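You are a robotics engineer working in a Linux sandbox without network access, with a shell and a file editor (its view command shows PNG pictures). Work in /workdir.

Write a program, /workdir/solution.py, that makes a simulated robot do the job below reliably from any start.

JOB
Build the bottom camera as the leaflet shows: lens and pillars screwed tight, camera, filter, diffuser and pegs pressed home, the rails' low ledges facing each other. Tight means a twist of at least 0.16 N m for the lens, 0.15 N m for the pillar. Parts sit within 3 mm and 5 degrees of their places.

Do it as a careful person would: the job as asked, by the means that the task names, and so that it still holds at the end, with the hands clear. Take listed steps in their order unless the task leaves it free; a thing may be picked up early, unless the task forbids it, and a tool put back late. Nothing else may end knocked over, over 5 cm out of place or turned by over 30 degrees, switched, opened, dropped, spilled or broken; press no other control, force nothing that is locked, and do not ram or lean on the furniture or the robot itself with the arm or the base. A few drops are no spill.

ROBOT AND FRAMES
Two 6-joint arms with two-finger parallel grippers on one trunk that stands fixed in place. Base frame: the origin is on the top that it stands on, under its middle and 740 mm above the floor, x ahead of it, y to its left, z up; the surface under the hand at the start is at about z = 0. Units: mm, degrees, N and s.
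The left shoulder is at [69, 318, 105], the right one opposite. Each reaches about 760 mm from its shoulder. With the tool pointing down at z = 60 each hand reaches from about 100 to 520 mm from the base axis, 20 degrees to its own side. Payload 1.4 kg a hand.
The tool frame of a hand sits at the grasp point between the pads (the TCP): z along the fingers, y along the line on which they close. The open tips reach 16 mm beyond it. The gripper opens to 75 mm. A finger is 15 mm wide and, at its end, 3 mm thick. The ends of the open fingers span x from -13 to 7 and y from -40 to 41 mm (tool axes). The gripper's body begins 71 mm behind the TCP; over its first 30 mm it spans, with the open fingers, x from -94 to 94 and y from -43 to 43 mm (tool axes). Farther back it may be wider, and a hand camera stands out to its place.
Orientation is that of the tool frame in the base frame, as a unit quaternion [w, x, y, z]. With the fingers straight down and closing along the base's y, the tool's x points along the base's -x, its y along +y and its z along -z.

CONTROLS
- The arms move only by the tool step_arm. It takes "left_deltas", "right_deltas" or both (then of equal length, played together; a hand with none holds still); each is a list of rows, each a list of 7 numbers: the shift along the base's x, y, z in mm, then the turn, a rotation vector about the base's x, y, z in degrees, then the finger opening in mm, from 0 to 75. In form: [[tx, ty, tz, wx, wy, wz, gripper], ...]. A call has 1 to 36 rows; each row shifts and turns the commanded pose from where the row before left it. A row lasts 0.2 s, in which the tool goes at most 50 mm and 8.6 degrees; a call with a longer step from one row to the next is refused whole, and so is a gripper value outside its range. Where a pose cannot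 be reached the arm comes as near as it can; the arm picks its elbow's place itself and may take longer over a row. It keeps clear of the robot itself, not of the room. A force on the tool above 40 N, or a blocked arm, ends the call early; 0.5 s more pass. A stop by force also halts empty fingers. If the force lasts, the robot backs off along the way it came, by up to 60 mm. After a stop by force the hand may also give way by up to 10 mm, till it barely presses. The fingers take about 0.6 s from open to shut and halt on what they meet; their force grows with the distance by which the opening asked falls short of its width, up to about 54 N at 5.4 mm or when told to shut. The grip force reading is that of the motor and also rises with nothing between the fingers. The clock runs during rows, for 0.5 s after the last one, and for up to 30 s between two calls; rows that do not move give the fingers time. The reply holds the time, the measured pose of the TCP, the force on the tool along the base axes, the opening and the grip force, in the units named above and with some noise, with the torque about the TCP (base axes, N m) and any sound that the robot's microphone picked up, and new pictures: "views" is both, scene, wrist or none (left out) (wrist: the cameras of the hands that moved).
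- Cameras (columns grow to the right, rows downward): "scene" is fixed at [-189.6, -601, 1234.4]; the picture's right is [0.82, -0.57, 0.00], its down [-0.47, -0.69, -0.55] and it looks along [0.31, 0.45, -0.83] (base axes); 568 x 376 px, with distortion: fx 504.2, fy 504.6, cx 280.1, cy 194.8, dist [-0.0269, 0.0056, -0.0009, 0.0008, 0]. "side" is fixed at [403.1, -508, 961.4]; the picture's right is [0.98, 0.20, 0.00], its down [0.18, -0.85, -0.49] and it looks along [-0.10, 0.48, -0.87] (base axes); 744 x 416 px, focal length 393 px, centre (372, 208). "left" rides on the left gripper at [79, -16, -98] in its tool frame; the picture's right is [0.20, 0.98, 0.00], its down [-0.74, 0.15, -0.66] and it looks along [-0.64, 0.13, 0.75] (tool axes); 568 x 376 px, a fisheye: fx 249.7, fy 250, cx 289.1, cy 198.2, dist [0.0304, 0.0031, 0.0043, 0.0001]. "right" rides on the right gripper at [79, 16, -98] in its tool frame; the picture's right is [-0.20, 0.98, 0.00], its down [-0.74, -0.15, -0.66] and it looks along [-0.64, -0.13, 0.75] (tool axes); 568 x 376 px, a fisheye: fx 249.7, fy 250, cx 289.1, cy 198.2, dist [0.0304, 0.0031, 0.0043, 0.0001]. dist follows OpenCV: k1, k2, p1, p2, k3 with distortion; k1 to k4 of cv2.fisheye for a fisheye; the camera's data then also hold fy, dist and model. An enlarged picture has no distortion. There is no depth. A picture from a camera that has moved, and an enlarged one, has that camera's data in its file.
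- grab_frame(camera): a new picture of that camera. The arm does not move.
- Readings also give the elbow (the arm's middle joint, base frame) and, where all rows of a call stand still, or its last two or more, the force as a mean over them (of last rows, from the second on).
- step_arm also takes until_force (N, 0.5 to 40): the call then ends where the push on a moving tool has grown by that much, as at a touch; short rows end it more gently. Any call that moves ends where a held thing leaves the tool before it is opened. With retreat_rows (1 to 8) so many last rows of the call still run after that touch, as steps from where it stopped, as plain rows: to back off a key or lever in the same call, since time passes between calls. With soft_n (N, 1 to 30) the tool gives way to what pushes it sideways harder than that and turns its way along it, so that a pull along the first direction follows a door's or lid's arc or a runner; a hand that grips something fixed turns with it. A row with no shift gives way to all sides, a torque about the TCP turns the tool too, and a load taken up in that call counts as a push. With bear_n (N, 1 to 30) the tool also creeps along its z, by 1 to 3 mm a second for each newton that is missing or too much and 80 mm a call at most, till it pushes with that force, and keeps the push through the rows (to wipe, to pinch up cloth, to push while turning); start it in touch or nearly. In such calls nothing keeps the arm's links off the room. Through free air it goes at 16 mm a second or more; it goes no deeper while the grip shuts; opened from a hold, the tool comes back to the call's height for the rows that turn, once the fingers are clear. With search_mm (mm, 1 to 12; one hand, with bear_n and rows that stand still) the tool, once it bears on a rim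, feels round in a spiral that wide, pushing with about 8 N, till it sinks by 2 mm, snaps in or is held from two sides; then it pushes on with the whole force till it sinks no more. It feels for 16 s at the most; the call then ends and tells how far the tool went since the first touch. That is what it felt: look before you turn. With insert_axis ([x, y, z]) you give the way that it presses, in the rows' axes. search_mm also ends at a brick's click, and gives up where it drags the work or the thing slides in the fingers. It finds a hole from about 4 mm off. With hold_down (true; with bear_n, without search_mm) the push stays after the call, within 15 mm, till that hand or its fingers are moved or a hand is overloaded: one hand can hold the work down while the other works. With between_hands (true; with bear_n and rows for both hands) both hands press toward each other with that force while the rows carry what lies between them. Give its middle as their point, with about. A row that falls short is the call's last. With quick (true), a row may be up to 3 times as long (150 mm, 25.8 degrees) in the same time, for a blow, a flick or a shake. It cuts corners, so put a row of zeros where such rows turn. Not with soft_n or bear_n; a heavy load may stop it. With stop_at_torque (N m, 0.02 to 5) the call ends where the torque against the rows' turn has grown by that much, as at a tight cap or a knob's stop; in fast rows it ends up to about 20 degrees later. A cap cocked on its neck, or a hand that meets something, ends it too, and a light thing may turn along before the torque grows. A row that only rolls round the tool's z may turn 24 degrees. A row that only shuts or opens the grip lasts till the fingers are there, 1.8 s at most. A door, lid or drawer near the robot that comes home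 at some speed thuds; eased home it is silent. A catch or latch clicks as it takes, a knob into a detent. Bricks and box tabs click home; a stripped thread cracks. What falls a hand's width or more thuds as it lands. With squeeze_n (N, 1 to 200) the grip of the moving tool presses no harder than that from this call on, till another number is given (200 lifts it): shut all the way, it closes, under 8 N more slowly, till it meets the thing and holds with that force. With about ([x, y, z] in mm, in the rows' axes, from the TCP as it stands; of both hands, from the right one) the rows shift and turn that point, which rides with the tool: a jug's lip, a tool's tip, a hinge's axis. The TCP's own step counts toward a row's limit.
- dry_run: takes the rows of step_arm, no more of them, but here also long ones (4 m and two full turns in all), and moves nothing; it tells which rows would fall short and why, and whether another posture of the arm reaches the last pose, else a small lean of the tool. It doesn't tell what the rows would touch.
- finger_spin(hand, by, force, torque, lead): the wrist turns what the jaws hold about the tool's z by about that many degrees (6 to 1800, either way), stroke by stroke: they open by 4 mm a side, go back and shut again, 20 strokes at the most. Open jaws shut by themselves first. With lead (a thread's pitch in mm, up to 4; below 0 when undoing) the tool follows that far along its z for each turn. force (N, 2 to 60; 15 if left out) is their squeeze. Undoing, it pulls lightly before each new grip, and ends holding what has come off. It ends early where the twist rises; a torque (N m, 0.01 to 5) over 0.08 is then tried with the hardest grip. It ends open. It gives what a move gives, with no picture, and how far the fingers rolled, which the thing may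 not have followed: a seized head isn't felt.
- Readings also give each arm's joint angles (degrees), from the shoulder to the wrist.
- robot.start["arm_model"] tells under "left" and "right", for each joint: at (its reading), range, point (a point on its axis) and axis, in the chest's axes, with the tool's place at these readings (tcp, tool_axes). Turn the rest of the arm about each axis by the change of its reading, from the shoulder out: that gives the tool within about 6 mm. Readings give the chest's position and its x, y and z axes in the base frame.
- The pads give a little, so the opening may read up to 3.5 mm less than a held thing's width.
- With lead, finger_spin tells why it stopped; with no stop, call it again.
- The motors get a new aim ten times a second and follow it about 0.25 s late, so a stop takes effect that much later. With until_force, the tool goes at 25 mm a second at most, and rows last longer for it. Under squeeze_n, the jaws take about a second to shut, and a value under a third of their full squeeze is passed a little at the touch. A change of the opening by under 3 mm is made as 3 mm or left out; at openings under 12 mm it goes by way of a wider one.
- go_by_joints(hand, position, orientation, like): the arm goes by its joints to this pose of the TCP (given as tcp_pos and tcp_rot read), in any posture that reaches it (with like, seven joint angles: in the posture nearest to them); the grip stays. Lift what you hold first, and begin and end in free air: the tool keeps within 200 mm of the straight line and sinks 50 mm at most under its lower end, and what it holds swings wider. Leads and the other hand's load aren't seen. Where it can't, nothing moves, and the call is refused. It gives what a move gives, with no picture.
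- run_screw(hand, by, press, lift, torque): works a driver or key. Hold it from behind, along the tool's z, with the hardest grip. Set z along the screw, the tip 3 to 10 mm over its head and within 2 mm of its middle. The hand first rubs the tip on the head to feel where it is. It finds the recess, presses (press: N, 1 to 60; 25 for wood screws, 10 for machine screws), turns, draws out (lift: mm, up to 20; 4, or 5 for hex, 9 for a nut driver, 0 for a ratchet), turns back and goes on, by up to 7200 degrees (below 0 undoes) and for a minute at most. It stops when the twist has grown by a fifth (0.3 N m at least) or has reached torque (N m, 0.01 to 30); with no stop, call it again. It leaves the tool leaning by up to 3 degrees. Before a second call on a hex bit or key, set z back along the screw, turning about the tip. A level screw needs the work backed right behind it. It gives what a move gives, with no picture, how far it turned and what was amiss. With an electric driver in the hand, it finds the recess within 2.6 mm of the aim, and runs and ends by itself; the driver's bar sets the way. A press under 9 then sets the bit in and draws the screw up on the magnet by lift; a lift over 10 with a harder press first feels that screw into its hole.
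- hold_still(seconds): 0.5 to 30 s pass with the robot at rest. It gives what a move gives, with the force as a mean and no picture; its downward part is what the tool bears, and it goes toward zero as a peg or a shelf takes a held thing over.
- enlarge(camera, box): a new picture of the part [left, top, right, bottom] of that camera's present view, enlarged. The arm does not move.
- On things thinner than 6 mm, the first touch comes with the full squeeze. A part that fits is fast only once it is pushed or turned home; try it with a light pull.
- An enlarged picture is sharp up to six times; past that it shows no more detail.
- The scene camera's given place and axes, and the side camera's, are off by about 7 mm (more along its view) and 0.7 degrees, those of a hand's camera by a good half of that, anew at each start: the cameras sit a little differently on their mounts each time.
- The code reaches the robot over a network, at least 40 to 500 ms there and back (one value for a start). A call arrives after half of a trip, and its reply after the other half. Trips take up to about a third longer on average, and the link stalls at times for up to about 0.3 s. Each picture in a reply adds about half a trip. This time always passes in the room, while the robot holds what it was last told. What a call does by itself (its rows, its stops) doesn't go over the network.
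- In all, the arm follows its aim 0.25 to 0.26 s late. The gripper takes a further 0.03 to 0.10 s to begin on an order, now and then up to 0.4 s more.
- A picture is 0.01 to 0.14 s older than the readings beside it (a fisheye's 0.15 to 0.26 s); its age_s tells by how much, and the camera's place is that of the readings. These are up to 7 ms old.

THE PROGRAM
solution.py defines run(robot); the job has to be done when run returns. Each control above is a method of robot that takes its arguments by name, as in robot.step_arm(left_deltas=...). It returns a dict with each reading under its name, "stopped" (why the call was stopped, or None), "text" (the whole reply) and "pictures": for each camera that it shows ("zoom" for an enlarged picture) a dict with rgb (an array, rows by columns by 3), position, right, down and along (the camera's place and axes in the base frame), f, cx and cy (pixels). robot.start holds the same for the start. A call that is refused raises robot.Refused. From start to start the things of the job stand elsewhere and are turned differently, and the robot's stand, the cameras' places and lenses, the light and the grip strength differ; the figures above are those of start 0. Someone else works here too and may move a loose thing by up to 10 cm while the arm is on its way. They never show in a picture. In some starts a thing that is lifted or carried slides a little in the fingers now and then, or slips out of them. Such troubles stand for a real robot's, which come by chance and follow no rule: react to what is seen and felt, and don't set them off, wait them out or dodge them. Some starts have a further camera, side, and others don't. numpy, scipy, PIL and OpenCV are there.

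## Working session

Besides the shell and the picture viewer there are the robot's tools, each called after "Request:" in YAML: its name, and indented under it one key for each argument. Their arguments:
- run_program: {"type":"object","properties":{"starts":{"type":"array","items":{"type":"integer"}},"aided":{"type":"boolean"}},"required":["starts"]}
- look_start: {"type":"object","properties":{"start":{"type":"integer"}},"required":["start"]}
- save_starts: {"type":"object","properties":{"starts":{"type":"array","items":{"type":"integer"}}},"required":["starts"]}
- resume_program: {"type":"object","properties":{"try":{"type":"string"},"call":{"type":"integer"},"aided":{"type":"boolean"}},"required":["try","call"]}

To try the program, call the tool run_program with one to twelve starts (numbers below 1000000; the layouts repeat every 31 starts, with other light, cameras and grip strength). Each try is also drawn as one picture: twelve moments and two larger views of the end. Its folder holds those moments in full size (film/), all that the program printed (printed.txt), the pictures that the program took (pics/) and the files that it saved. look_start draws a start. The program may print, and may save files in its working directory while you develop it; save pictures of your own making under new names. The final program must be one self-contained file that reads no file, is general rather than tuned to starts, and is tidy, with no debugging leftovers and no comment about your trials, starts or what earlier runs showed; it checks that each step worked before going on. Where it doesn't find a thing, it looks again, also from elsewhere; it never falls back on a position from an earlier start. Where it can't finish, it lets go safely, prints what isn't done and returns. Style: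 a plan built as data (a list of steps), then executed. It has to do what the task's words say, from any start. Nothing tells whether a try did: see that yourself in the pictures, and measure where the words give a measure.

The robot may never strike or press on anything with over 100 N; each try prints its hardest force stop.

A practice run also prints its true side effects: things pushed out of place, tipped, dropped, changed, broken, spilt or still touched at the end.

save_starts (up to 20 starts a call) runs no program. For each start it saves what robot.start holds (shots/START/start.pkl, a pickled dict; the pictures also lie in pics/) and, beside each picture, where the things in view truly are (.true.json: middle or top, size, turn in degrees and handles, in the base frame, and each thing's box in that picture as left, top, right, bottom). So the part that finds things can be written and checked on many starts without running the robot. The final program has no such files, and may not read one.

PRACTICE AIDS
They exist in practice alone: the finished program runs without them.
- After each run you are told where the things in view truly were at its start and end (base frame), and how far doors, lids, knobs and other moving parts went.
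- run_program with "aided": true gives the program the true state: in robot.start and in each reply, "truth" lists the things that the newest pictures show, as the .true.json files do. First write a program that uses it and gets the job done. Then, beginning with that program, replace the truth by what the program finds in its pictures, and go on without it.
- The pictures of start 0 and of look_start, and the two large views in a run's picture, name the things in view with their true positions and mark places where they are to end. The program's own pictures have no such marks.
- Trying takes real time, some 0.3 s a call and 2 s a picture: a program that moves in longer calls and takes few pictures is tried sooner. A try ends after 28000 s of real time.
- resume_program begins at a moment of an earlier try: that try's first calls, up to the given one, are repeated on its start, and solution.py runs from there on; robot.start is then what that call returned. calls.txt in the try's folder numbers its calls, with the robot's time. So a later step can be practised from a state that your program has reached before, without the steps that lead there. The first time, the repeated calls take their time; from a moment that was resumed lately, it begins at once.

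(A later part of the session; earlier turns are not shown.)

Request:
run_program:
  starts: [16,17,18,19,20,21,22,23,24,32,35,41]
  aided: true

```text
start 16: the program ran to its end; ended at 2491 s after 1065 calls; force stops 1, the hardest at 40 N; side effects: none; picture: runs/042_start16/film.png
truly, at the start (base frame, mm): camera base middle [258.0, -170.0, 13.0], turned -9.0 degrees; carrier plate middle [347.0, -390.0, 16.0], turned 94.0 degrees; ring light middle [134.0, -476.0, 14.0], turned 100.0 degrees; board rail middle [460.0, -171.0, 8.0], turned -90.0 degrees; board rail middle [466.0, -471.0, 8.0], turned -91.0 degrees; camera middle [406.0, -138.0, 23.0], turned 46.0 degrees; lens middle [181.0, 44.0, 17.0], turned -42.0 degrees; lens filter middle [260.0, 87.0, 6.0], turned 132.0 degrees; pillar middle [414.0, 166.0, 13.0], turned 179.0 degrees; pillar middle [327.0, -23.0, 13.0], turned 164.0 degrees; pillar middle [560.0, 55.0, 13.0], turned 127.0 degrees; pillar middle [342.0, 246.0, 13.0], turned 46.0 degrees; diffuser ring middle [474.0, -687.0, 8.0], turned 170.0 degrees; brass peg middle [438.0, 105.0, 40.0], turned -90.0 degrees; brass peg middle [438.0, 55.0, 40.0], turned -90.0 degrees; brass peg middle [438.0, 5.0, 40.0], turned -90.0 degrees
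truly, at the end (base frame, mm): camera base middle [258.0, -170.0, 13.0], turned -9.0 degrees; carrier plate middle [258.0, -170.0, 102.0], turned 171.0 degrees; ring light middle [257.0, -170.0, 113.0], turned 167.0 degrees; board rail middle [262.0, -143.0, 157.0], turned -9.0 degrees; board rail middle [252.0, -198.0, 157.0], turned 171.0 degrees; camera middle [257.0, -170.0, 37.0], turned 81.0 degrees; lens middle [257.0, -170.0, 79.0], turned -84.0 degrees; lens filter middle [257.0, -170.0, 101.0], turned 105.0 degrees; pillar middle [320.0, -235.0, 61.0], turned -38.0 degrees; pillar middle [178.0, -212.0, 61.0], turned -98.0 degrees; pillar middle [195.0, -105.0, 61.0], turned 35.0 degrees; diffuser ring middle [257.0, -170.0, 130.0], turned -122.0 degrees; brass peg middle [325.0, -152.0, 125.0], turned -160.0 degrees; brass peg middle [316.0, -208.0, 125.0], turned -55.0 degrees; brass peg middle [190.0, -187.0, 125.0], turned -114.0 degrees; brass peg middle [199.0, -132.0, 125.0], turned -54.0 degrees

start 17: the program ran to its end; ended at 3470 s after 1574 calls; force stops 1, the hardest at 40 N; side effects: none; picture: runs/042_start17/film.png
truly, at the start (base frame, mm): camera base middle [192.0, -54.0, 13.0], turned 125.0 degrees; carrier plate middle [241.0, -299.0, 22.0], turned 142.0 degrees; ring light middle [335.0, -493.0, 14.0], turned -35.0 degrees; board rail middle [505.0, 181.0, 8.0], turned -89.0 degrees; board rail middle [510.0, -41.0, 8.0], turned -104.0 degrees; camera middle [224.0, 179.0, 23.0], turned -91.0 degrees; lens middle [149.0, 101.0, 17.0], turned 4.0 degrees; lens filter middle [247.0, 93.0, 6.0], turned 179.0 degrees; pillar middle [392.0, -82.0, 13.0], turned -28.0 degrees; pillar middle [329.0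, 251.0, 13.0], turned -101.0 degrees; pillar middle [166.0, 359.0, 13.0], turned 28.0 degrees; pillar middle [337.0, 114.0, 13.0], turned -94.0 degrees; diffuser ring middle [463.0, -314.0, 8.0], turned -80.0 degrees; brass peg middle [449.0, 316.0, 40.0], turned -91.0 degrees; brass peg middle [448.0, 266.0, 40.0], turned -91.0 degrees; brass peg middle [447.0, 216.0, 40.0], turned -91.0 degrees
truly, at the end (base frame, mm): camera base middle [192.0, -54.0, 13.0], turned 125.0 degrees; carrier plate middle [192.0, -55.0, 102.0], turned 125.0 degrees; ring light middle [192.0, -54.0, 113.0], turned 55.0 degrees; board rail middle [215.0, -38.0, 157.0], turned -55.0 degrees; board rail middle [170.0, -71.0, 157.0], turned 125.0 degrees; camera middle [192.0, -54.0, 37.0], turned -145.0 degrees; lens middle [192.0, -54.0, 79.0], turned -151.0 degrees; lens filter middle [192.0, -54.0, 102.0], turned -178.0 degrees; pillar middle [107.0, -26.0, 61.0], turned -18.0 degrees; pillar middle [195.0, 36.0, 61.0], turned -71.0 degrees; pillar middle [189.0, -144.0, 61.0], turned 169.0 degrees; pillar middle [278.0, -83.0, 61.0], turned -55.0 degrees; diffuser ring middle [192.0, -54.0, 130.0], turned -22.0 degrees; brass peg middle [179.0, 14.0, 125.0], turned -175.0 degrees; brass peg middle [133.0, -18.0, 125.0], turned -175.0 degrees; brass peg middle [206.0, -123.0, 125.0], turned -100.0 degrees
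lens: the place is out of reach
lens: the place is out of reach
pillar: the pillar doesn't sit in its place
rail: the arm was stopped: stopped in row 9 (left hand): the force on the tool passed its limit at 40 N (the readings are from after the stop); the commanded pose is now the measured one
rail: the rail is not where it was

start 18: the program ran to its end; ended at 3949 s after 1752 calls; force stops 1, the hardest at 40 N; side effects: none; picture: runs/042_start18/film.png
truly, at the start (base frame, mm): camera base middle [323.0, 50.0, 13.0], turned -90.0 degrees; carrier plate middle [272.0, -209.0, 22.0], turned 120.0 degrees; ring light middle [328.0, -447.0, 14.0], turned -115.0 degrees; board rail middle [443.0, 124.0, 8.0], turned 110.0 degrees; board rail middle [142.0, -15.0, 8.0], turned 90.0 degrees; camera middle [538.0, 357.0, 23.0], turned -151.0 degrees; lens middle [358.0, 467.0, 17.0], turned 113.0 degrees; lens filter middle [341.0, 209.0, 6.0], turned -147.0 degrees; pillar middle [328.0, 557.0, 13.0], turned 139.0 degrees; pillar middle [388.0, 375.0, 13.0], turned 96.0 degrees; pillar middle [222.0, 421.0, 13.0], turned 4.0 degrees; pillar middle [596.0, 421.0, 13.0], turned 173.0 degrees; diffuser ring middle [532.0, -322.0, 8.0], turned -28.0 degrees; brass peg middle [438.0, 405.0, 40.0], turned -90.0 degrees; brass peg middle [438.0, 355.0, 40.0], turned -90.0 degrees; brass peg middle [438.0, 305.0, 40.0], turned -90.0 degrees
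truly, at the end (base frame, mm): camera base middle [323.0, 48.0, 13.0], turned -89.0 degrees; carrier plate middle [323.0, 49.0, 102.0], turned 91.0 degrees; ring light middle [323.0, 49.0, 113.0], turned -31.0 degrees; board rail middle [296.0, 49.0, 157.0], turned 90.0 degrees; board rail middle [351.0, 49.0, 157.0], turned -90.0 degrees; camera middle [323.0, 48.0, 37.0], turned -89.0 degrees; lens middle [323.0, 48.0, 79.0], turned 110.0 degrees; lens filter middle [323.0, 48.0, 101.0], turned 115.0 degrees; pillar middle [377.0, 121.0, 61.0], turned 42.0 degrees; pillar middle [378.0, -23.0, 61.0], turned 120.0 degrees; pillar middle [269.0, 120.0, 61.0], turned -115.0 degrees; pillar middle [270.0, -24.0, 61.0], turned 79.0 degrees; diffuser ring middle [323.0, 49.0, 130.0], turned -10.0 degrees; brass peg middle [351.0, -15.0, 125.0], turned -134.0 degrees; brass peg middle [351.0, 113.0, 125.0], turned -134.0 degrees; brass peg middle [296.0, -15.0, 125.0], turned -179.0 degrees
camera: the arm was stopped: stopped in row 22 (left hand): the held thing left the tool; the commanded pose is now the measured one
camera: the camera is not where it was
camera: the camera has slid in the fingers
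camera: the camera can't be held there
camera: the camera has slid in the fingers
camera: the camera is not where it was
pillar: the arm was stopped: stopped in row 6 (left hand): the held thing left the tool; the commanded pose is now the measured one
pillar: the arm was stopped: stopped in row 8 (left hand): the force on the tool passed its limit at 40 N (the readings are from after the stop); the commanded pose is now the measured one
diffuser: the arm was stopped: stopped in row 6 (right hand): the held thing left the tool; the commanded pose is now the measured one

start 19: the program ran to its end; ended at 3959 s after 1450 calls; force stops 2, the hardest at 40 N; side effects: none; picture: runs/042_start19/film.png
truly, at the start (base frame, mm): camera base middle [366.0, -12.0, 13.0], turned 90.0 degrees; carrier plate middle [216.0, -331.0, 17.0], turned 79.0 degrees; ring light middle [303.0, -573.0, 14.0], turned -163.0 degrees; board rail middle [473.0, 11.0, 8.0], turned -90.0 degrees; board rail middle [584.0, -312.0, 8.0], turned -23.0 degrees; camera middle [86.0, 115.0, 23.0], turned 121.0 degrees; lens middle [363.0, 406.0, 17.0], turned -18.0 degrees; lens filter middle [145.0, -73.0, 6.0], turned -60.0 degrees; pillar middle [263.0, -155.0, 13.0], turned -9.0 degrees; pillar middle [167.0, 164.0, 13.0], turned 98.0 degrees; pillar middle [226.0, 50.0, 13.0], turned -57.0 degrees; pillar middle [527.0, 320.0, 13.0], turned 125.0 degrees; diffuser ring middle [552.0, -444.0, 8.0], turned -117.0 degrees; brass peg middle [423.0, 298.0, 40.0], turned -102.0 degrees; brass peg middle [413.0, 249.0, 40.0], turned -102.0 degrees; brass peg middle [402.0, 200.0, 40.0], turned -102.0 degrees
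truly, at the end (base frame, mm): camera base middle [366.0, -12.0, 13.0], turned 90.0 degrees; carrier plate middle [366.0, -12.0, 102.0], turned 89.0 degrees; ring light middle [366.0, -12.0, 113.0], turned -103.0 degrees; board rail middle [338.0, -10.0, 157.0], turned 89.0 degrees; board rail middle [393.0, -11.0, 157.0], turned -91.0 degrees; camera middle [366.0, -11.0, 37.0], turned 180.0 degrees; lens middle [366.0, -11.0, 79.0], turned 146.0 degrees; lens filter middle [366.0, -11.0, 101.0], turned -26.0 degrees; pillar middle [312.0, -83.0, 61.0], turned -165.0 degrees; pillar middle [313.0, 61.0, 61.0], turned 172.0 degrees; pillar middle [420.0, -84.0, 61.0], turned 131.0 degrees; pillar middle [421.0, 60.0, 61.0], turned 149.0 degrees; diffuser ring middle [366.0, -12.0, 130.0], turned -56.0 degrees; brass peg middle [337.0, -75.0, 125.0], turned -136.0 degrees; brass peg middle [338.0, 53.0, 125.0], turned 164.0 degrees; brass peg middle [393.0, -76.0, 125.0], turned -121.0 degrees
rail: the arm was stopped: stopped in row 10 (right hand): the force on the tool passed its limit at 40 N (the readings are from after the stop); the commanded pose is now the measured one
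rail: the rail is not between the fingers
rail: the arm was stopped: stopped in row 10 (right hand): the force on the tool passed its limit at 40 N (the readings are from after the stop); the commanded pose is now the measured one

start 20: the program ran to its end; ended at 2754 s after 1136 calls; force stops 0; side effects: none; picture: runs/042_start20/film.png
truly, at the start (base frame, mm): camera base middle [288.0, -220.0, 13.0], turned -95.0 degrees; carrier plate middle [84.0, -504.0, 8.0], turned 81.0 degrees; ring light middle [472.0, -755.0, 14.0], turned -30.0 degrees; board rail middle [492.0, -148.0, 8.0], turned -84.0 degrees; board rail middle [396.0, -359.0, 8.0], turned 178.0 degrees; camera middle [119.0, 40.0, 23.0], turned -125.0 degrees; lens middle [135.0, -218.0, 17.0], turned -26.0 degrees; lens filter middle [245.0, 25.0, 6.0], turned 76.0 degrees; pillar middle [428.0, -274.0, 13.0], turned 87.0 degrees; pillar middle [484.0, 159.0, 13.0], turned 110.0 degrees; pillar middle [117.0, -63.0, 13.0], turned 165.0 degrees; pillar middle [424.0, -112.0, 13.0], turned 61.0 degrees; diffuser ring middle [530.0, -620.0, 8.0], turned -79.0 degrees; brass peg middle [338.0, 154.0, 40.0], turned -89.0 degrees; brass peg middle [338.0, 104.0, 40.0], turned -89.0 degrees; brass peg middle [339.0, 54.0, 40.0], turned -89.0 degrees
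truly, at the end (base frame, mm): camera base middle [288.0, -220.0, 13.0], turned -95.0 degrees; carrier plate middle [288.0, -220.0, 102.0], turned 85.0 degrees; ring light middle [287.0, -220.0, 113.0], turned 25.0 degrees; board rail middle [260.0, -218.0, 157.0], turned 85.0 degrees; board rail middle [314.0, -224.0, 158.0], turned -95.0 degrees; camera middle [288.0, -220.0, 37.0], turned 174.0 degrees; lens middle [288.0, -220.0, 79.0], turned 5.0 degrees; lens filter middle [288.0, -220.0, 101.0], turned 76.0 degrees; pillar middle [335.0, -297.0, 61.0], turned 98.0 degrees; pillar middle [241.0, -143.0, 61.0], turned 135.0 degrees; pillar middle [349.0, -153.0, 61.0], turned -170.0 degrees; pillar middle [228.0, -286.0, 61.0], turned 54.0 degrees; diffuser ring middle [287.0, -220.0, 130.0], turned -15.0 degrees; brass peg middle [266.0, -153.0, 125.0], turned -124.0 degrees; brass peg middle [254.0, -281.0, 125.0], turned -110.0 degrees; brass peg middle [321.0, -159.0, 125.0], turned -110.0 degrees
lens: the arm was stopped: short by 5.0 mm and 1.0 degrees

start 21: the program ran to its end; ended at 2992 s after 1273 calls; force stops 0; side effects: none; picture: runs/042_start21/film.png
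truly, at the start (base frame, mm): camera base middle [315.0, -14.0, 13.0], turned -94.0 degrees; carrier plate middle [224.0, -271.0, 22.0], turned -130.0 degrees; ring light middle [87.0, -469.0, 14.0], turned -141.0 degrees; board rail middle [450.0, 26.0, 8.0], turned -89.0 degrees; board rail middle [458.0, -186.0, 8.0], turned -74.0 degrees; camera middle [178.0, -53.0, 23.0], turned 103.0 degrees; lens middle [372.0, -151.0, 17.0], turned -175.0 degrees; lens filter middle [539.0, 272.0, 6.0], turned 110.0 degrees; pillar middle [46.0, 146.0, 13.0], turned -134.0 degrees; pillar middle [283.0, 265.0, 13.0], turned -60.0 degrees; pillar middle [513.0, 198.0, 13.0], turned 15.0 degrees; pillar middle [367.0, 276.0, 13.0], turned -60.0 degrees; diffuser ring middle [586.0, -435.0, 8.0], turned -23.0 degrees; brass peg middle [438.0, 305.0, 40.0], turned -90.0 degrees; brass peg middle [438.0, 255.0, 40.0], turned -90.0 degrees; brass peg middle [438.0, 205.0, 40.0], turned -90.0 degrees
truly, at the end (base frame, mm): camera base middle [315.0, -14.0, 13.0], turned -94.0 degrees; carrier plate middle [315.0, -15.0, 102.0], turned -94.0 degrees; ring light middle [315.0, -14.0, 113.0], turned -37.0 degrees; board rail middle [343.0, -17.0, 157.0], turned -94.0 degrees; board rail middle [286.0, -13.0, 157.0], turned 87.0 degrees; camera middle [315.0, -14.0, 37.0], turned 177.0 degrees; lens middle [315.0, -14.0, 79.0], turned -3.0 degrees; lens filter middle [315.0, -14.0, 102.0], turned 64.0 degrees; pillar middle [257.0, -83.0, 61.0], turned 111.0 degrees; pillar middle [265.0, 61.0, 61.0], turned 119.0 degrees; pillar middle [373.0, 54.0, 61.0], turned 123.0 degrees; pillar middle [364.0, -90.0, 61.0], turned -11.0 degrees; diffuser ring middle [315.0, -14.0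, 130.0], turned 44.0 degrees; brass peg middle [283.0, -77.0, 125.0], turned 177.0 degrees; brass peg middle [339.0, -81.0, 125.0], turned -123.0 degrees; brass peg middle [347.0, 47.0, 125.0], turned -93.0 degrees
lens: the place is out of reach
pillar: the pillar is not where it was

start 22: the program ran to its end; ended at 3326 s after 1257 calls; force stops 0; side effects: none; picture: runs/042_start22/film.png
truly, at the start (base frame, mm): camera base middle [244.0, -87.0, 13.0], turned 66.0 degrees; carrier plate middle [283.0, -313.0, 22.0], turned -101.0 degrees; ring light middle [261.0, -501.0, 14.0], turned 70.0 degrees; board rail middle [478.0, 49.0, 8.0], turned -78.0 degrees; board rail middle [419.0, -161.0, 8.0], turned -81.0 degrees; camera middle [250.0, 73.0, 23.0], turned 9.0 degrees; lens middle [407.0, -6.0, 17.0], turned 26.0 degrees; lens filter middle [363.0, 397.0, 6.0], turned -92.0 degrees; pillar middle [288.0, 444.0, 13.0], turned 129.0 degrees; pillar middle [281.0, 272.0, 13.0], turned 0.0 degrees; pillar middle [288.0, 145.0, 13.0], turned -82.0 degrees; pillar middle [199.0, 161.0, 13.0], turned -29.0 degrees; diffuser ring middle [500.0, -345.0, 8.0], turned 128.0 degrees; brass peg middle [414.0, 329.0, 40.0], turned -81.0 degrees; brass peg middle [421.0, 280.0, 40.0], turned -81.0 degrees; brass peg middle [429.0, 231.0, 40.0], turned -81.0 degrees
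truly, at the end (base frame, mm): camera base middle [244.0, -88.0, 13.0], turned 66.0 degrees; carrier plate middle [244.0, -88.0, 102.0], turned -114.0 degrees; ring light middle [245.0, -87.0, 113.0], turned 177.0 degrees; board rail middle [219.0, -76.0, 157.0], turned 66.0 degrees; board rail middle [271.0, -96.0, 158.0], turned -114.0 degrees; camera middle [244.0, -88.0, 37.0], turned -25.0 degrees; lens middle [244.0, -88.0, 79.0], turned 70.0 degrees; lens filter middle [244.0, -88.0, 101.0], turned -176.0 degrees; pillar middle [225.0, 0.0, 61.0], turned 21.0 degrees; pillar middle [323.0, -44.0, 61.0], turned 164.0 degrees; pillar middle [166.0, -131.0, 61.0], turned 167.0 degrees; pillar middle [264.0, -175.0, 61.0], turned -76.0 degrees; diffuser ring middle [245.0, -87.0, 130.0], turned 175.0 degrees; brass peg middle [244.0, -156.0, 125.0], turned -145.0 degrees; brass peg middle [193.0, -135.0, 125.0], turned -129.0 degrees; brass peg middle [245.0, -18.0, 125.0], turned 172.0 degrees
pillar: the pillar has slid in the fingers

start 23: the program ran to its end; ended at 2930 s after 1105 calls; force stops 1, the hardest at 40 N; side effects: none; picture: runs/042_start23/film.png
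truly, at the start (base frame, mm): camera base middle [275.0, -43.0, 13.0], turned 92.0 degrees; carrier plate middle [313.0, -248.0, 18.0], turned 20.0 degrees; ring light middle [203.0, -506.0, 14.0], turned 46.0 degrees; board rail middle [467.0, 41.0, 8.0], turned 97.0 degrees; board rail middle [468.0, -220.0, 8.0], turned 81.0 degrees; camera middle [308.0, 98.0, 23.0], turned 5.0 degrees; lens middle [184.0, 152.0, 17.0], turned -94.0 degrees; lens filter middle [145.0, 318.0, 6.0], turned -60.0 degrees; pillar middle [271.0, 394.0, 13.0], turned -172.0 degrees; pillar middle [415.0, -72.0, 13.0], turned 85.0 degrees; pillar middle [292.0, 263.0, 13.0], turned 120.0 degrees; pillar middle [274.0, 341.0, 13.0], turned 0.0 degrees; diffuser ring middle [525.0, -459.0, 8.0], turned -115.0 degrees; brass peg middle [383.0, 239.0, 40.0], turned -86.0 degrees; brass peg middle [386.0, 189.0, 40.0], turned -86.0 degrees; brass peg middle [389.0, 139.0, 40.0], turned -86.0 degrees
truly, at the end (base frame, mm): camera base middle [275.0, -43.0, 13.0], turned 91.0 degrees; carrier plate middle [313.0, -247.0, 18.0], turned 20.0 degrees; ring light middle [203.0, -506.0, 14.0], turned 46.0 degrees; board rail middle [467.0, 41.0, 8.0], turned 97.0 degrees; board rail middle [468.0, -220.0, 8.0], turned 81.0 degrees; camera middle [275.0, -43.0, 37.0], turned 92.0 degrees; lens middle [275.0, -43.0, 79.0], turned -177.0 degrees; lens filter middle [275.0, -43.0, 102.0], turned 38.0 degrees; pillar middle [271.0, 394.0, 13.0], turned -172.0 degrees; pillar middle [415.0, -72.0, 13.0], turned 85.0 degrees; pillar middle [331.0, -114.0, 61.0], turned 97.0 degrees; pillar middle [178.0, -361.0, 47.0], turned 107.0 degrees; diffuser ring middle [525.0, -459.0, 8.0], turned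 -115.0 degrees; brass peg middle [383.0, 239.0, 40.0], turned -86.0 degrees; brass peg middle [386.0, 189.0, 40.0], turned -86.0 degrees; brass peg middle [389.0, 139.0, 40.0], turned -86.0 degrees
camera: the camera is not where it was
pillar: the arm was stopped: stopped in row 28 (left hand): the held thing left the tool; the commanded pose is now the measured one
pillar: the arm was stopped: stopped in row 5 (right hand): the held thing left the tool; the commanded pose is now the measured one
pillar: the pillar is not where it was
pillar: the pillar is not where it was
pillar: the pillar is not where it was
pillar: the place is out of reach
pillar: the place is out of reach
pillar: the pillar is not where it was
pillar: the pillar is not where it was

start 24: the program ran to its end; ended at 3651 s after 1343 calls; force stops 0; side effects: none; picture: runs/042_start24/film.png
truly, at the start (base frame, mm): camera base middle [297.0, 141.0, 13.0], turned 176.0 degrees; carrier plate middle [212.0, -134.0, 22.0], turned -53.0 degrees; ring light middle [376.0, -347.0, 14.0], turned -119.0 degrees; board rail middle [473.0, 240.0, 8.0], turned -90.0 degrees; board rail middle [225.0, 13.0, 8.0], turned -175.0 degrees; camera middle [138.0, 168.0, 23.0], turned 130.0 degrees; lens middle [551.0, 470.0, 17.0], turned 107.0 degrees; lens filter middle [385.0, 607.0, 6.0], turned 106.0 degrees; pillar middle [159.0, 431.0, 13.0], turned -173.0 degrees; pillar middle [277.0, 491.0, 13.0], turned -78.0 degrees; pillar middle [418.0, 205.0, 13.0], turned -110.0 degrees; pillar middle [334.0, 522.0, 13.0], turned 28.0 degrees; diffuser ring middle [418.0, -109.0, 8.0], turned 144.0 degrees; brass peg middle [425.0, 497.0, 40.0], turned -97.0 degrees; brass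 peg middle [419.0, 448.0, 40.0], turned -97.0 degrees; brass peg middle [414.0, 398.0, 40.0], turned -97.0 degrees
truly, at the end (base frame, mm): camera base middle [297.0, 141.0, 13.0], turned 176.0 degrees; carrier plate middle [296.0, 140.0, 102.0], turned -4.0 degrees; ring light middle [296.0, 140.0, 113.0], turned -47.0 degrees; board rail middle [294.0, 114.0, 157.0], turned 176.0 degrees; board rail middle [297.0, 169.0, 157.0], turned -3.0 degrees; camera middle [297.0, 141.0, 37.0], turned 87.0 degrees; lens middle [297.0, 141.0, 79.0], turned -68.0 degrees; lens filter middle [297.0, 141.0, 101.0], turned 24.0 degrees; pillar middle [222.0, 92.0, 61.0], turned 94.0 degrees; pillar middle [229.0, 199.0, 61.0], turned 157.0 degrees; pillar middle [365.0, 82.0, 61.0], turned 34.0 degrees; pillar middle [372.0, 190.0, 61.0], turned -12.0 degrees; diffuser ring middle [296.0, 140.0, 130.0], turned -173.0 degrees; brass peg middle [358.0, 109.0, 125.0], turned -167.0 degrees; brass peg middle [361.0, 165.0, 125.0], turned -164.0 degrees; brass peg middle [234.0, 173.0, 125.0], turned -139.0 degrees
lens: a place is out of reach
lens: a place is out of reach
lens: a place is out of reach
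lens: the arm was stopped: stopped in row 8 (left hand): the held thing left the tool; the commanded pose is now the measured one
pillar: the arm was stopped: stopped in row 19 (left hand): the held thing left the tool; the commanded pose is now the measured one
peg: the arm was stopped: stopped in row 14 (left hand): the held thing left the tool; the commanded pose is now the measured one

start 32: the program ran to its end; ended at 2177 s after 913 calls; force stops 1, the hardest at 40 N; side effects: none; picture: runs/042_start32/film.png
truly, at the start (base frame, mm): camera base middle [191.0, 133.0, 13.0], turned -100.0 degrees; carrier plate middle [159.0, -113.0, 20.0], turned 72.0 degrees; ring light middle [350.0, -291.0, 14.0], turned -2.0 degrees; board rail middle [435.0, 189.0, 8.0], turned -99.0 degrees; board rail middle [400.0, 46.0, 8.0], turned -159.0 degrees; camera middle [338.0, 316.0, 23.0], turned 104.0 degrees; lens middle [505.0, 600.0, 17.0], turned 18.0 degrees; lens filter middle [527.0, 505.0, 6.0], turned -95.0 degrees; pillar middle [286.0, 461.0, 13.0], turned -162.0 degrees; pillar middle [230.0, 325.0, 13.0], turned 75.0 degrees; pillar middle [343.0, 225.0, 13.0], turned -67.0 degrees; pillar middle [87.0, 479.0, 13.0], turned 165.0 degrees; diffuser ring middle [564.0, -165.0, 8.0], turned -128.0 degrees; brass peg middle [440.0, 521.0, 40.0], turned -100.0 degrees; brass peg middle [432.0, 472.0, 40.0], turned -100.0 degrees; brass peg middle [424.0, 422.0, 40.0], turned -100.0 degrees
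truly, at the end (base frame, mm): camera base middle [191.0, 133.0, 13.0], turned -100.0 degrees; carrier plate middle [159.0, -113.0, 20.0], turned 72.0 degrees; ring light middle [350.0, -291.0, 14.0], turned -2.0 degrees; board rail middle [461.0, -319.0, 8.0], turned 70.0 degrees; board rail middle [439.0, -93.0, 7.0], turned 122.0 degrees; camera middle [338.0, 316.0, 23.0], turned 104.0 degrees; lens middle [312.0, -436.0, 17.0], turned -6.0 degrees; lens filter middle [329.0, -125.0, 6.0], turned -169.0 degrees; pillar middle [286.0, 461.0, 13.0], turned -162.0 degrees; pillar middle [230.0, 325.0, 13.0], turned 75.0 degrees; pillar middle [182.0, 525.0, 13.0], turned 33.0 degrees; pillar middle [87.0, 479.0, 13.0], turned 165.0 degrees; diffuser ring middle [564.0, -165.0, 8.0], turned -128.0 degrees; brass peg middle [440.0, 521.0, 40.0], turned -100.0 degrees; brass peg middle [432.0, 472.0, 40.0], turned -100.0 degrees; brass peg middle [230.0, -255.0, 7.0], turned -78.0 degrees

start 35: the program ran to its end; ended at 2300 s after 943 calls; force stops 0; side effects: none; picture: runs/042_start35/film.png
truly, at the start (base frame, mm): camera base middle [364.0, -287.0, 13.0], turned 80.0 degrees; carrier plate middle [359.0, -493.0, 22.0], turned -174.0 degrees; ring light middle [78.0, -494.0, 14.0], turned -111.0 degrees; board rail middle [478.0, -172.0, 8.0], turned -89.0 degrees; board rail middle [473.0, -360.0, 8.0], turned -90.0 degrees; camera middle [301.0, -100.0, 23.0], turned 52.0 degrees; lens middle [568.0, 83.0, 17.0], turned -40.0 degrees; lens filter middle [249.0, 26.0, 6.0], turned -148.0 degrees; pillar middle [458.0, 243.0, 13.0], turned 93.0 degrees; pillar middle [106.0, -33.0, 13.0], turned -88.0 degrees; pillar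 middle [381.0, 142.0, 13.0], turned -56.0 degrees; pillar middle [121.0, 125.0, 13.0], turned -99.0 degrees; diffuser ring middle [127.0, -677.0, 8.0], turned 61.0 degrees; brass peg middle [386.0, 17.0, 40.0], turned -92.0 degrees; brass peg middle [384.0, -33.0, 40.0], turned -92.0 degrees; brass peg middle [383.0, -83.0, 40.0], turned -92.0 degrees
truly, at the end (base frame, mm): camera base middle [364.0, -287.0, 13.0], turned 80.0 degrees; carrier plate middle [359.0, -493.0, 22.0], turned -174.0 degrees; ring light middle [78.0, -494.0, 14.0], turned -111.0 degrees; board rail middle [492.0, -138.0, 7.0], turned 89.0 degrees; board rail middle [481.0, 329.0, 8.0], turned -11.0 degrees; camera middle [301.0, -100.0, 23.0], turned 52.0 degrees; lens middle [319.0, 354.0, 24.0], turned -106.0 degrees; lens filter middle [249.0, 26.0, 6.0], turned -148.0 degrees; pillar middle [458.0, 243.0, 13.0], turned 93.0 degrees; pillar middle [228.0, 114.0, 13.0], turned -30.0 degrees; pillar middle [193.0, 269.0, 13.0], turned 159.0 degrees; pillar middle [273.0, 89.0, 47.0], turned -108.0 degrees; diffuser ring middle [127.0, -677.0, 8.0], turned 61.0 degrees; brass peg middle [386.0, 17.0, 40.0], turned -92.0 degrees; brass peg middle [384.0, -33.0, 40.0], turned -92.0 degrees; brass peg middle [382.0, -83.0, 40.0], turned -92.0 degrees

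start 41: the program ran to its end; ended at 3179 s after 1305 calls; force stops 0; side effects: none; picture: runs/042_start41/film.png
truly, at the start (base frame, mm): camera base middle [323.0, -266.0, 13.0], turned -87.0 degrees; carrier plate middle [169.0, -475.0, 16.0], turned -107.0 degrees; ring light middle [287.0, -701.0, 14.0], turned -164.0 degrees; board rail middle [434.0, -277.0, 8.0], turned -83.0 degrees; board rail middle [434.0, -461.0, 8.0], turned 105.0 degrees; camera middle [275.0, -107.0, 23.0], turned -118.0 degrees; lens middle [255.0, 216.0, 17.0], turned -162.0 degrees; lens filter middle [405.0, 210.0, 6.0], turned -107.0 degrees; pillar middle [180.0, -140.0, 13.0], turned -23.0 degrees; pillar middle [535.0, 19.0, 13.0], turned -98.0 degrees; pillar middle [247.0, 33.0, 13.0], turned -147.0 degrees; pillar middle [116.0, -10.0, 13.0], turned 59.0 degrees; diffuser ring middle [520.0, -672.0, 8.0], turned -106.0 degrees; brass peg middle [435.0, 114.0, 40.0], turned -95.0 degrees; brass peg middle [430.0, 64.0, 40.0], turned -95.0 degrees; brass peg middle [426.0, 14.0, 40.0], turned -95.0 degrees
truly, at the end (base frame, mm): camera base middle [323.0, -266.0, 13.0], turned -87.0 degrees; carrier plate middle [323.0, -266.0, 102.0], turned -87.0 degrees; ring light middle [323.0, -266.0, 113.0], turned -86.0 degrees; board rail middle [295.0, -267.0, 157.0], turned 93.0 degrees; board rail middle [350.0, -265.0, 157.0], turned -87.0 degrees; camera middle [324.0, -266.0, 37.0], turned -177.0 degrees; lens middle [324.0, -266.0, 79.0], turned 91.0 degrees; lens filter middle [324.0, -266.0, 101.0], turned 160.0 degrees; pillar middle [273.0, -340.0, 61.0], turned -20.0 degrees; pillar middle [374.0, -191.0, 61.0], turned -109.0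 degrees; pillar middle [381.0, -335.0, 61.0], turned -116.0 degrees; pillar middle [266.0, -197.0, 61.0], turned 122.0 degrees; diffuser ring middle [323.0, -266.0, 130.0], turned -65.0 degrees; brass peg middle [354.0, -329.0, 125.0], turned -102.0 degrees; brass peg middle [298.0, -331.0, 125.0], turned -162.0 degrees; brass peg middle [347.0, -201.0, 125.0], turned -102.0 degrees
pillar: the arm was stopped: stopped in row 6 (right hand): the held thing left the tool; the commanded pose is now the measured one
pillar: the arm was stopped: stopped in row 6 (left hand): the held thing left the tool; the commanded pose is now the measured one
diffuser: the diffuser is not where it was
rail: the rail has slid in the fingers
```

```bash
cd /workdir; cat dev/L.sh; for s in 23; do echo == $s; grep -v "obs\|REL" runs/042_start$s/log.txt | cut -c1-260 | head -150; done
```

```text
#!/bin/bash
# usage: L.sh [run dir glob] ; prints the log without successful observations
d=$(ls -d /workdir/runs/${1:-*} | tail -1)
grep -vE "obs [a-z ]* OK" $d/log.txt | cut -c1-${2:-200}; cat $d/printed.txt | tail -12
== 23
[77 267]    CONFIRM plate [ 320.37 -255.65   14.58] 0.62 [0.82 0.25] [  0.  125.7]
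[80 275]    CONFIRM peg holder [398.94 164.    14.6 ] 0.57 [0.63 0.22] [  0.   189.78]
[83 284]    CONFIRM ring light [ 208.1  -511.05   14.01] 0.65 [0.7] [0.]
[85 288]    CONFIRM diffuser [ 532.   -470.12    9.72] 0.66 [0.67] [0.]
[88 297]    CONFIRM rail [477.94  33.88   6.81] 0.56 [0.8 0.5] [ 0.  39.9]
[91 308]    CONFIRM rail [ 477.38 -227.63    6.82] 0.5 [0.86 0.57] [ 0.   38.93]
[94 317]    CONFIRM camera [317.28 103.53  21.69] 0.6 [0.66] [0.]
[97 330]    CONFIRM filter [152.81 323.42   5.85] 0.46 [0.83] [0.]
[100 342]    CONFIRM lens [194.86 152.13  16.99] 0.57 [0.59 0.45] [ 0.   24.09]
[102 347]    CONFIRM lens [194.86 152.13  16.99] 0.57 [0.59 0.45] [ 0.   35.27]
[104 352]    CONFIRM pillar [295.71 270.88  13.  ] 0.63 [0.25 0.67] [24.55  0.  ]
[106 355]    CONFIRM pillar [310.37 254.84  13.  ] 0.58 [0.49 0.59] [-13.03   0.  ]
[109 365]    CONFIRM pillar [424.64 -81.57  13.  ] 0.54 [0.7  0.64] [ 0.   19.11]
[112 374]    CONFIRM pillar [289.98 398.34  12.99] 0.51 [0.44 0.53] [-9.53  0.  ]
[114 379]    CONFIRM pillar [289.98 398.34  12.99] 0.51 [0.55 0.51] [-9.53 12.57]
[116 384]    CONFIRM pillar [289.98 398.34  12.99] 0.51 [0.54 0.4 ] [-9.53 31.07]
[118 390]    CONFIRM pillar [289.98 398.34  12.99] 0.51 [0.59 0.62] [-24.04  31.07]
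[120 394]    CONFIRM pillar [278.76 345.24  12.99] 0.36 [0.58 0.6 ] [19.  0.]
[120 394] BENCH [752.51 -15.31   0.     0.     0.     0.82] leaflet [-205.16  -22.64    0.      0.      0.     -5.66]
[120 394] STOCK base 7; plate 9; peg holder [399. 160.   7.]; peg 57; peg 12; peg 12; peg 13; ring light 8; diffuser 11; rail 11 y-1; rail 9 y-1; camera 9; filter 10; lens 9; pillar 12; pillar 10; pillar 13; pillar 11
[120 394] CHECKPOINT c0
[120 394] STEP 0 camera cpu 160 MB 123
[120 394] ROUTE camera [('left', 0, array([282., -46.,  14.,  -0.,   0., -89.]))] 1.8
[124 408]       miss [-3.31  0.85 14.51  0.02  0.43  0.16] sag [0. 0. 0. 0. 0. 0.]
[126 412]       miss [-1.09 -0.54 -1.23 -0.16  0.31  0.08] sag [-0.02 -0.04  0.21 -0.16  0.13  0.01]
[126 412]       miss [-1.07 -0.54 29.77 -0.16  0.31  0.08] sag [-0.02 -0.04  0.21 -0.16  0.13  0.01]
[128 415]       miss [ 1.64 -1.86  1.16 -0.31  0.04 -0.05] sag [-0.11 -0.14  0.15 -0.13  0.21 -0.06]
[130 420]       miss [ 1.54 -2.5   1.49 -0.31  0.15  0.06] sag [-0.15 -0.15 -0.05 -0.03  0.29 -0.1 ]
[132 423]       miss [ 0.67 -2.07  0.72 -0.05  0.09  0.22] sag [-0.13 -0.14 -0.16  0.04  0.25  0.04]
[134 428]       miss [-0.96 -0.63 -2.34  0.15  0.28 -0.05] sag [-0.12 -0.13  0.08 -0.13  0.21  0.04]
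[140 439]       miss [-0.83  0.14 14.52  0.32 -0.11 -0.18] sag [0. 0. 0. 0. 0. 0.]
[142 443]       miss [ 1.51  0.36 -0.84  0.02 -0.05  0.19] sag [-0.16  0.24 -0.28  0.16 -0.23 -0.01]
[144 446]       miss [-0.89  0.55 -1.64  0.25  0.13 -0.08] sag [-0.12  0.33 -0.2   0.19 -0.27  0.01]
[146 449]       miss [ 0.59  1.14 -1.55  0.2   0.02  0.1 ] sag [-0.15  0.43 -0.18  0.23 -0.31  0.05]
[148 452]       miss [ 1.09 -0.74 -0.23 -0.26 -0.12 -0.02] sag [-0.19  0.47 -0.18  0.08 -0.25  0.03]
[150 455]       miss [-0.73  0.8  -1.95  0.03  0.07 -0.03] sag [-0.2   0.44  0.11 -0.1  -0.21  0.03]
[152 458]       miss [ 0.94  1.11  0.64 -0.15  0.06 -0.15] sag [-0.29  0.42  0.1  -0.06 -0.13 -0.14]
[154 460]       miss [ 2.03  0.31  1.9  -0.17 -0.38  0.15] sag [-0.37  0.3   0.13 -0.13 -0.21 -0.12]
[156 463]       miss [ 0.6  -0.16  1.78 -0.28 -0.05  0.03] sag [-0.43  0.28  0.02 -0.09 -0.09 -0.13]
[160 472]    PUSH 10 [-0.4 -0.8 11.6] [284.04 -45.53  41.91] 1
[161 474]    PUSH 16 [-3.6  3.3 14.5] [284.13 -45.76  41.4 ] 1
[162 475]    TEXT step_arm heard: snap
[162 475]    PUSH 22 [ 3.1 -4.1 21.7] [283.74 -45.13  40.08] 0
[163 478]    EASED [-5.5  7.5  8.4] [284.04 -45.65  40.77] 0
[164 478]    TEXT step_arm stopped in row 1 (left hand): the force on the tool passed its limit at 40 N (the readings are from after the stop); the commanded pose is now the measured one
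[167 483] CHECKPOINT c1
[167 483] STEP 1 lens cpu 171 MB 121
[167 483] ROUTE lens [('right', 24, array([ 375., -493.,    0.,    0.,    0.,  158.])), ('right', 0, array([283., -45.,  56.,  -0.,   0.,   2.]))] 10.0
[172 506]       miss [ 0.52 -1.61  7.16 -0.72  0.46  0.21] sag [0. 0. 0. 0. 0. 0.]
[174 510]       miss [ 0.47  2.14 -7.29 -1.3   0.96  0.28] sag [ 0.19  1.5  -1.2   0.94 -0.56  0.23]
[176 514]       miss [-0.11  0.49 -1.13 -0.53  0.33 -0.38] sag [ 0.13  1.7  -1.45  1.32 -0.41  0.01]
[176 514]       miss [ -1.23 -12.53  24.87  -0.53   0.33  -0.38] sag [ 0.13  1.7  -1.45  1.32 -0.41  0.01]
[178 518]       miss [-0.03  0.04 -0.34 -0.17  0.24 -0.65] sag [ 0.13  1.81 -1.6   1.59 -0.49  0.07]
[183 532]       miss [-0.5   1.99 18.35 -0.45 -0.09 -1.1 ] sag [0. 0. 0. 0. 0. 0.]
[185 535]       miss [ 0.82  5.02 -3.22 -0.3   0.49 -0.48] sag [-0.57  1.08 -0.73  0.98 -0.03 -1.37]
[187 538]       miss [ 1.28  0.92  0.04 -0.2  -0.23  0.18] sag [-0.62  1.08 -0.72  0.86  0.05 -1.36]
[194 553]       miss [ 0.26  4.59 11.37  0.09  1.34 -0.7 ] sag [0. 0. 0. 0. 0. 0.]
[196 557]       miss [ 1.19  3.86 -6.7  -0.03  1.18 -0.29] sag [-0.59  1.11 -0.26 -0.    0.42 -0.8 ]
[198 560]       miss [ 0.01  0.55 -1.38  0.08  0.52  0.09] sag [-0.63  1.36 -0.37  0.09  0.5  -0.82]
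[198 560]       miss [-0.01  0.55 29.62  0.08  0.52  0.09] sag [-0.63  1.36 -0.37  0.09  0.5  -0.82]
[200 564]       miss [ 0.36  0.16  0.21 -0.02 -0.08 -0.08] sag [-0.6   1.38 -0.42  0.11  0.47 -0.82]
[206 576]       miss [-1.05  4.88 11.34  0.03  0.45  0.14] sag [0. 0. 0. 0. 0. 0.]
[208 581]       miss [ 1.88  4.07 -5.03 -0.94 -0.17 -0.36] sag [-0.22  1.31 -0.52 -0.28  0.68 -0.58]
[210 584]       miss [-0.82  2.38  0.09 -0.07 -0.12  0.26] sag [-0.32  1.42 -0.59 -0.3   0.83 -0.58]
[212 588]       miss [ 0.28  1.83  0.22  0.11  0.01 -0.18] sag [-0.31  1.51 -0.68 -0.3   0.9  -0.65]
[214 591]       miss [-0.78  0.96 -0.81  0.03  0.42 -0.14] sag [-0.23  1.62 -0.7  -0.26  0.83 -0.63]
[216 594]       miss [-1.2   2.12  0.73  0.22  0.25  0.12] sag [-0.25  1.62 -0.75 -0.2   0.76 -0.6 ]
[218 597]       miss [-0.62  1.73  0.4   0.27  0.1   0.12] sag [-0.23  1.55 -0.67 -0.27  0.74 -0.54]
[220 600]       miss [-0.94  2.19  0.61  0.01  0.07  0.05] sag [-0.32  1.65 -0.85 -0.13  0.82 -0.62]
[222 603]       miss [-0.64  0.63  0.43  0.24 -0.09 -0.16] sag [-0.3   1.56 -0.76 -0.14  0.89 -0.67]
[224 608]    TEXT step_arm heard: pop
[227 612]    TEXT step_arm heard: snap
[227 612]    ARC right 0 32
[229 614]       miss [-2.76  1.47  0.03  0.04 -0.24  0.22] sag [-0.3   1.56 -0.76 -0.14  0.89 -0.67]
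[231 618]       miss [-1.81  0.96 -1.58 -0.02  0.04  0.23] sag [-0.38  1.5  -0.48 -0.31  0.84 -0.65]
[233 622]       miss [-0.88  2.21  0.74  0.7  -0.11  0.11] sag [-0.38  1.29 -0.23 -0.63  0.79 -0.6 ]
[235 625]       miss [-0.6   1.21  0.42  0.04 -0.16  0.15] sag [-0.44  1.27 -0.22 -0.63  0.92 -0.56]
[235 625]     1440 lens [275, -43, 82] yaw -177 tilt 0 z [58, 106] camera [275, -43, 37] yaw 92 tilt 0 z [14, 59]
[237 637]    STROKE 31 0.07 [ 2.6 -0.4  3. ] 0
[241 647]       miss [ 0.05  0.57  1.42  0.21  0.02 -0.3 ] sag [-0.44  1.27 -0.22 -0.63  0.92 -0.56]
[241 647]     1207.5 lens [275, -43, 82] yaw -52 tilt 0 z [58, 106] camera [275, -43, 37] yaw 92 tilt 0 z [14, 59]
[243 658]    STROKE 31 0.05 [3.4 1.7 4.4] 0
[247 669]       miss [-1.65  1.22  0.88  0.21 -0.11 -0.15] sag [-0.44  1.27 -0.22 -0.63  0.92 -0.56]
[249 672]       miss [-1.27  1.66 -0.47  0.18  0.22  0.16] sag [-0.5   1.26 -0.08 -0.76  0.88 -0.57]
[251 675]       miss [-0.43  1.83 -0.4   0.13  0.1  -0.01] sag [-0.51  1.29 -0.01 -0.86  0.88 -0.6 ]
[253 678]       miss [-0.49  1.72  0.83  0.2  -0.23 -0.05] sag [-0.58  1.29  0.   -0.93  1.   -0.73]
[253 678]     975.0 lens [275, -43, 81] yaw 77 tilt 0 z [57, 105] camera [275, -43, 37] yaw 92 tilt 0 z [14, 59]
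[255 690]    STROKE 31 0.1 [4.3 1.5 3.1] 0
[259 701]       miss [ 0.17  0.19  1.45  0.26  0.29 -0.28] sag [-0.58  1.29  0.   -0.93  1.   -0.73]
[259 701]     742.5 lens [275, -43, 81] yaw -155 tilt 0 z [57, 105] camera [275, -43, 37] yaw 92 tilt 0 z [14, 59]
[261 713]    STROKE 31 0.05 [2.  0.  3.8] 0
[265 723]       miss [-0.66  0.17  0.66  0.22  0.26 -0.13] sag [-0.58  1.29  0.   -0.93  1.   -0.73]
[265 723]     510.0 lens [275, -43, 80] yaw -30 tilt 0 z [56, 104] camera [275, -43, 37] yaw 92 tilt 0 z [14, 59]
[267 734]    STROKE 31 0.08 [3.  1.8 1.9] 0
[271 745]       miss [-0.56  0.1   0.59 -0.09  0.1  -0.14] sag [-0.58  1.29  0.   -0.93  1.   -0.73]
[271 745]     277.5 lens [275, -43, 80] yaw 99 tilt 0 z [56, 104] camera [275, -43, 37] yaw 92 tilt 0 z [14, 59]
[273 756]    STROKE 31 0.04 [2.1 0.4 3.5] 0
[277 767]       miss [-0.06  0.92  1.52  0.21  0.22 -0.29] sag [-0.58  1.29  0.   -0.93  1.   -0.73]
[277 767]     45.0 lens [275, -43, 79] yaw -134 tilt 0 z [55, 103] camera [275, -43, 37] yaw 92 tilt 0 z [14, 59]
[279 773]    STROKE 8 0.16 [-3.7 -4.1 -0.5] 0
[283 778]       miss [ 1.36 -1.26  6.37 -0.19  1.17  0.12] sag [-0.58  1.29  0.   -0.93  1.   -0.73]
[285 781]       miss [ 0.38 -2.05  0.29  2.08  1.78  0.09] sag [-0.39  1.97 -0.87 -0.01  0.68 -0.45]
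[288 786]       miss [0.67 0.43 1.16 0.57 0.78 0.87] sag [0. 0. 0. 0. 0. 0.]
[288 786]     -15.0 lens [275, -43, 79] yaw -177 tilt 0 z [55, 103] camera [275, -43, 37] yaw 92 tilt 0 z [14, 59]
[290 793]    STROKE 8 0.43 [3.1 1.7 8.1] 0
[295 800] CHECKPOINT c2
[295 800] STEP 2 filter cpu 213 MB 121
[295 800] NUDGE filter [156.   317.27   5.89] left [25.  43.3  0. ] 12 [  -7.9    85.65 -124.53    7.73   -8.4    40.56]
[299 826]       miss [ 6.18  0.78  7.98 -0.37 -0.08  0.24] sag [0. 0. 0. 0. 0. 0.]
[301 829]       miss [ 1.09 -0.72 -1.54  0.16 -0.08  0.02] sag [ 0.03  0.18 -0.03 -0.24 -0.06  0.07]
[301 829]       miss [10.88  1.04 26.75  0.16 -0.08  0.02] sag [ 0.03  0.18 -0.03 -0.24 -0.06  0.07]
[303 833]       miss [-0.79 -0.96 -0.9  -0.22  0.08 -0.01] sag [ 0.05  0.13  0.07 -0.29 -0.01  0.02]
[318 879]    CONFIRM filter [179.93 358.47   5.98] 1 [0.84] [0.]
[318 879] ROUTE filter [('left', 4, array([283., -47.,  95.,  -1.,   1., 151.]))] 4.6
[322 896]       miss [ 5.28 -1.77 10.3  -0.12  0.3   0.09] sag [0. 0. 0. 0. 0. 0.]
[324 899]       miss [ 0.89 -0.53 -1.63 -0.31 -0.48  0.28] sag [-0.14 -0.09  0.12 -0.47  0.15 -0.  ]
[324 899]       miss [ 6.35 -4.43 28.18 -0.31 -0.48  0.28] sag [-0.14 -0.09  0.12 -0.47  0.15 -0.  ]
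[326 903]       miss [-2.12 -1.62  0.08 -0.52  0.58  0.31] sag [-0.19  0.05  0.04 -0.12  0.41 -0.01]
[328 906]       miss [-0.53 -0.36 -0.11 -0.18  0.48  0.27] sag [-0.3   0.28 -0.04  0.01  0.45  0.03]
[335 923]       miss [ 0.8   1.13  8.05  0.46  0.36 -0.1 ] sag [0. 0. 0. 0. 0. 0.]
[337 927]       miss [ 1.61  1.09 -5.27  0.88  0.37  0.09] sag [-0.04  0.77 -0.18  0.   -0.1   0.02]
[339 931]       miss [-0.61  0.42  0.48 -0.13 -0.19 -0.18] sag [-0.05  0.71 -0.11 -0.1  -0.08 -0.03]
[343 941]    PUSH 10 [ 1.  -0.1  9. ] [284.96 -42.44 112.73] 1
[344 944]    PUSH 16 [ 2.9 -1.3 14.6] [284.23 -41.6  111.53] 1
[345 946]    TEXT step_arm heard: snap
[345 946]    PUSH 22 [-0.2  1.7 18.7] [284.38 -41.32 109.47] 0
[346 949]    TEXT step_arm heard: pop
[346 949]    EASED [ 3.3 -2.  11.4] [284.58 -42.27 111.48] 1
[350 956]       miss [-5.33 23.2   0.52  0.66 -0.27 -0.38] sag [-0.05  0.71 -0.11 -0.1  -0.08 -0.03]
[352 960]       miss [-0.6  -0.05 -0.42 -0.03 -0.14 -0.01] sag [-0.07  0.63  0.09 -0.34 -0.05 -0.02]
[354 968]    PUSH 16 [ 0.9  1.6 17. ] [287.25 -42.68 121.97] 1
[355 970]    PUSH 24 [-1.7  1.7 20.6] [289.72 -40.59 121.05] 1
[356 972]    PUSH 31 [ 0.9 -1.9 26.1] [286.78 -39.43 114.86] 1
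[357 974]    PUSH 36 [-2.6  1.6 25.7] [288.69 -38.23 114.8 ] 1
[358 976]    PUSH 40 [-1.4  2.  31.3] [286.5  -39.44 113.93] 1
[359 981]    EASED [-1.5  1.1  7.4] [290.2  -41.31 123.67] 1
[367 1002]       miss [-5.28  1.05 14.38 -0.31  0.2   0.59] sag [0. 0. 0. 0. 0. 0.]
[369 1007]       miss [ 1.22  1.12 -2.24 -0.6   0.29  0.26] sag [ 0.03  0.62 -0.41  0.23  0.11  0.12]
[369 1007]       miss [-0.97 -1.13 28.5  -0.6   0.29  0.26] sag [ 0.03  0.62 -0.41  0.23  0.11  0.12]
[371 1011]       miss [ 0.77  1.36 -0.78 -0.1   0.23 -0.11] sag [ 0.1   0.8  -0.57  0.3  -0.01  0.15]
[373 1018]    PUSH 10 [ 2.4  3.1 10.2] [281.88 -49.1  113.14] 1
[374 1019]    PUSH 16 [-2.1 -1.3 12.1] [281.7  -49.22 112.05] 1
[375 1021]    PUSH 22 [-1.9 -0.1 16. ] [282.29 -48.96 110.26] 1
[376 1022]    PUSH 27 [ 0.5  2.3 19.3] [282.23 -49.16 110.38] 1
[377 1024]    PUSH 31 [-1.2  1.2 22.5] [282.14 -49.37 109.8 ] 1
[378 1026]    PUSH 34 [-0.3  0.8 25.1] [280.88 -50.   108.12] 1
[379 1029]    EASED [1.  2.1 6.2] [282.81 -49.06 112.02] 1
[383 1035]       miss [-1.53 -4.19  3.8  -0.01  0.03 -0.57] sag [ 0.1   0.8  -0.57  0.3  -0.01  0.15]
[385 1039]       miss [ 1.66 -1.03  1.64  0.46 -0.37 -0.21] sag [ 0.21  0.49 -0.32  0.09 -0.02  0.14]
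[387 1042]       miss [ 0.54  0.06  0.3   0.14 -0.24  0.04] sag [ 0.23  0.46 -0.29  0.05  0.02  0.18]
```

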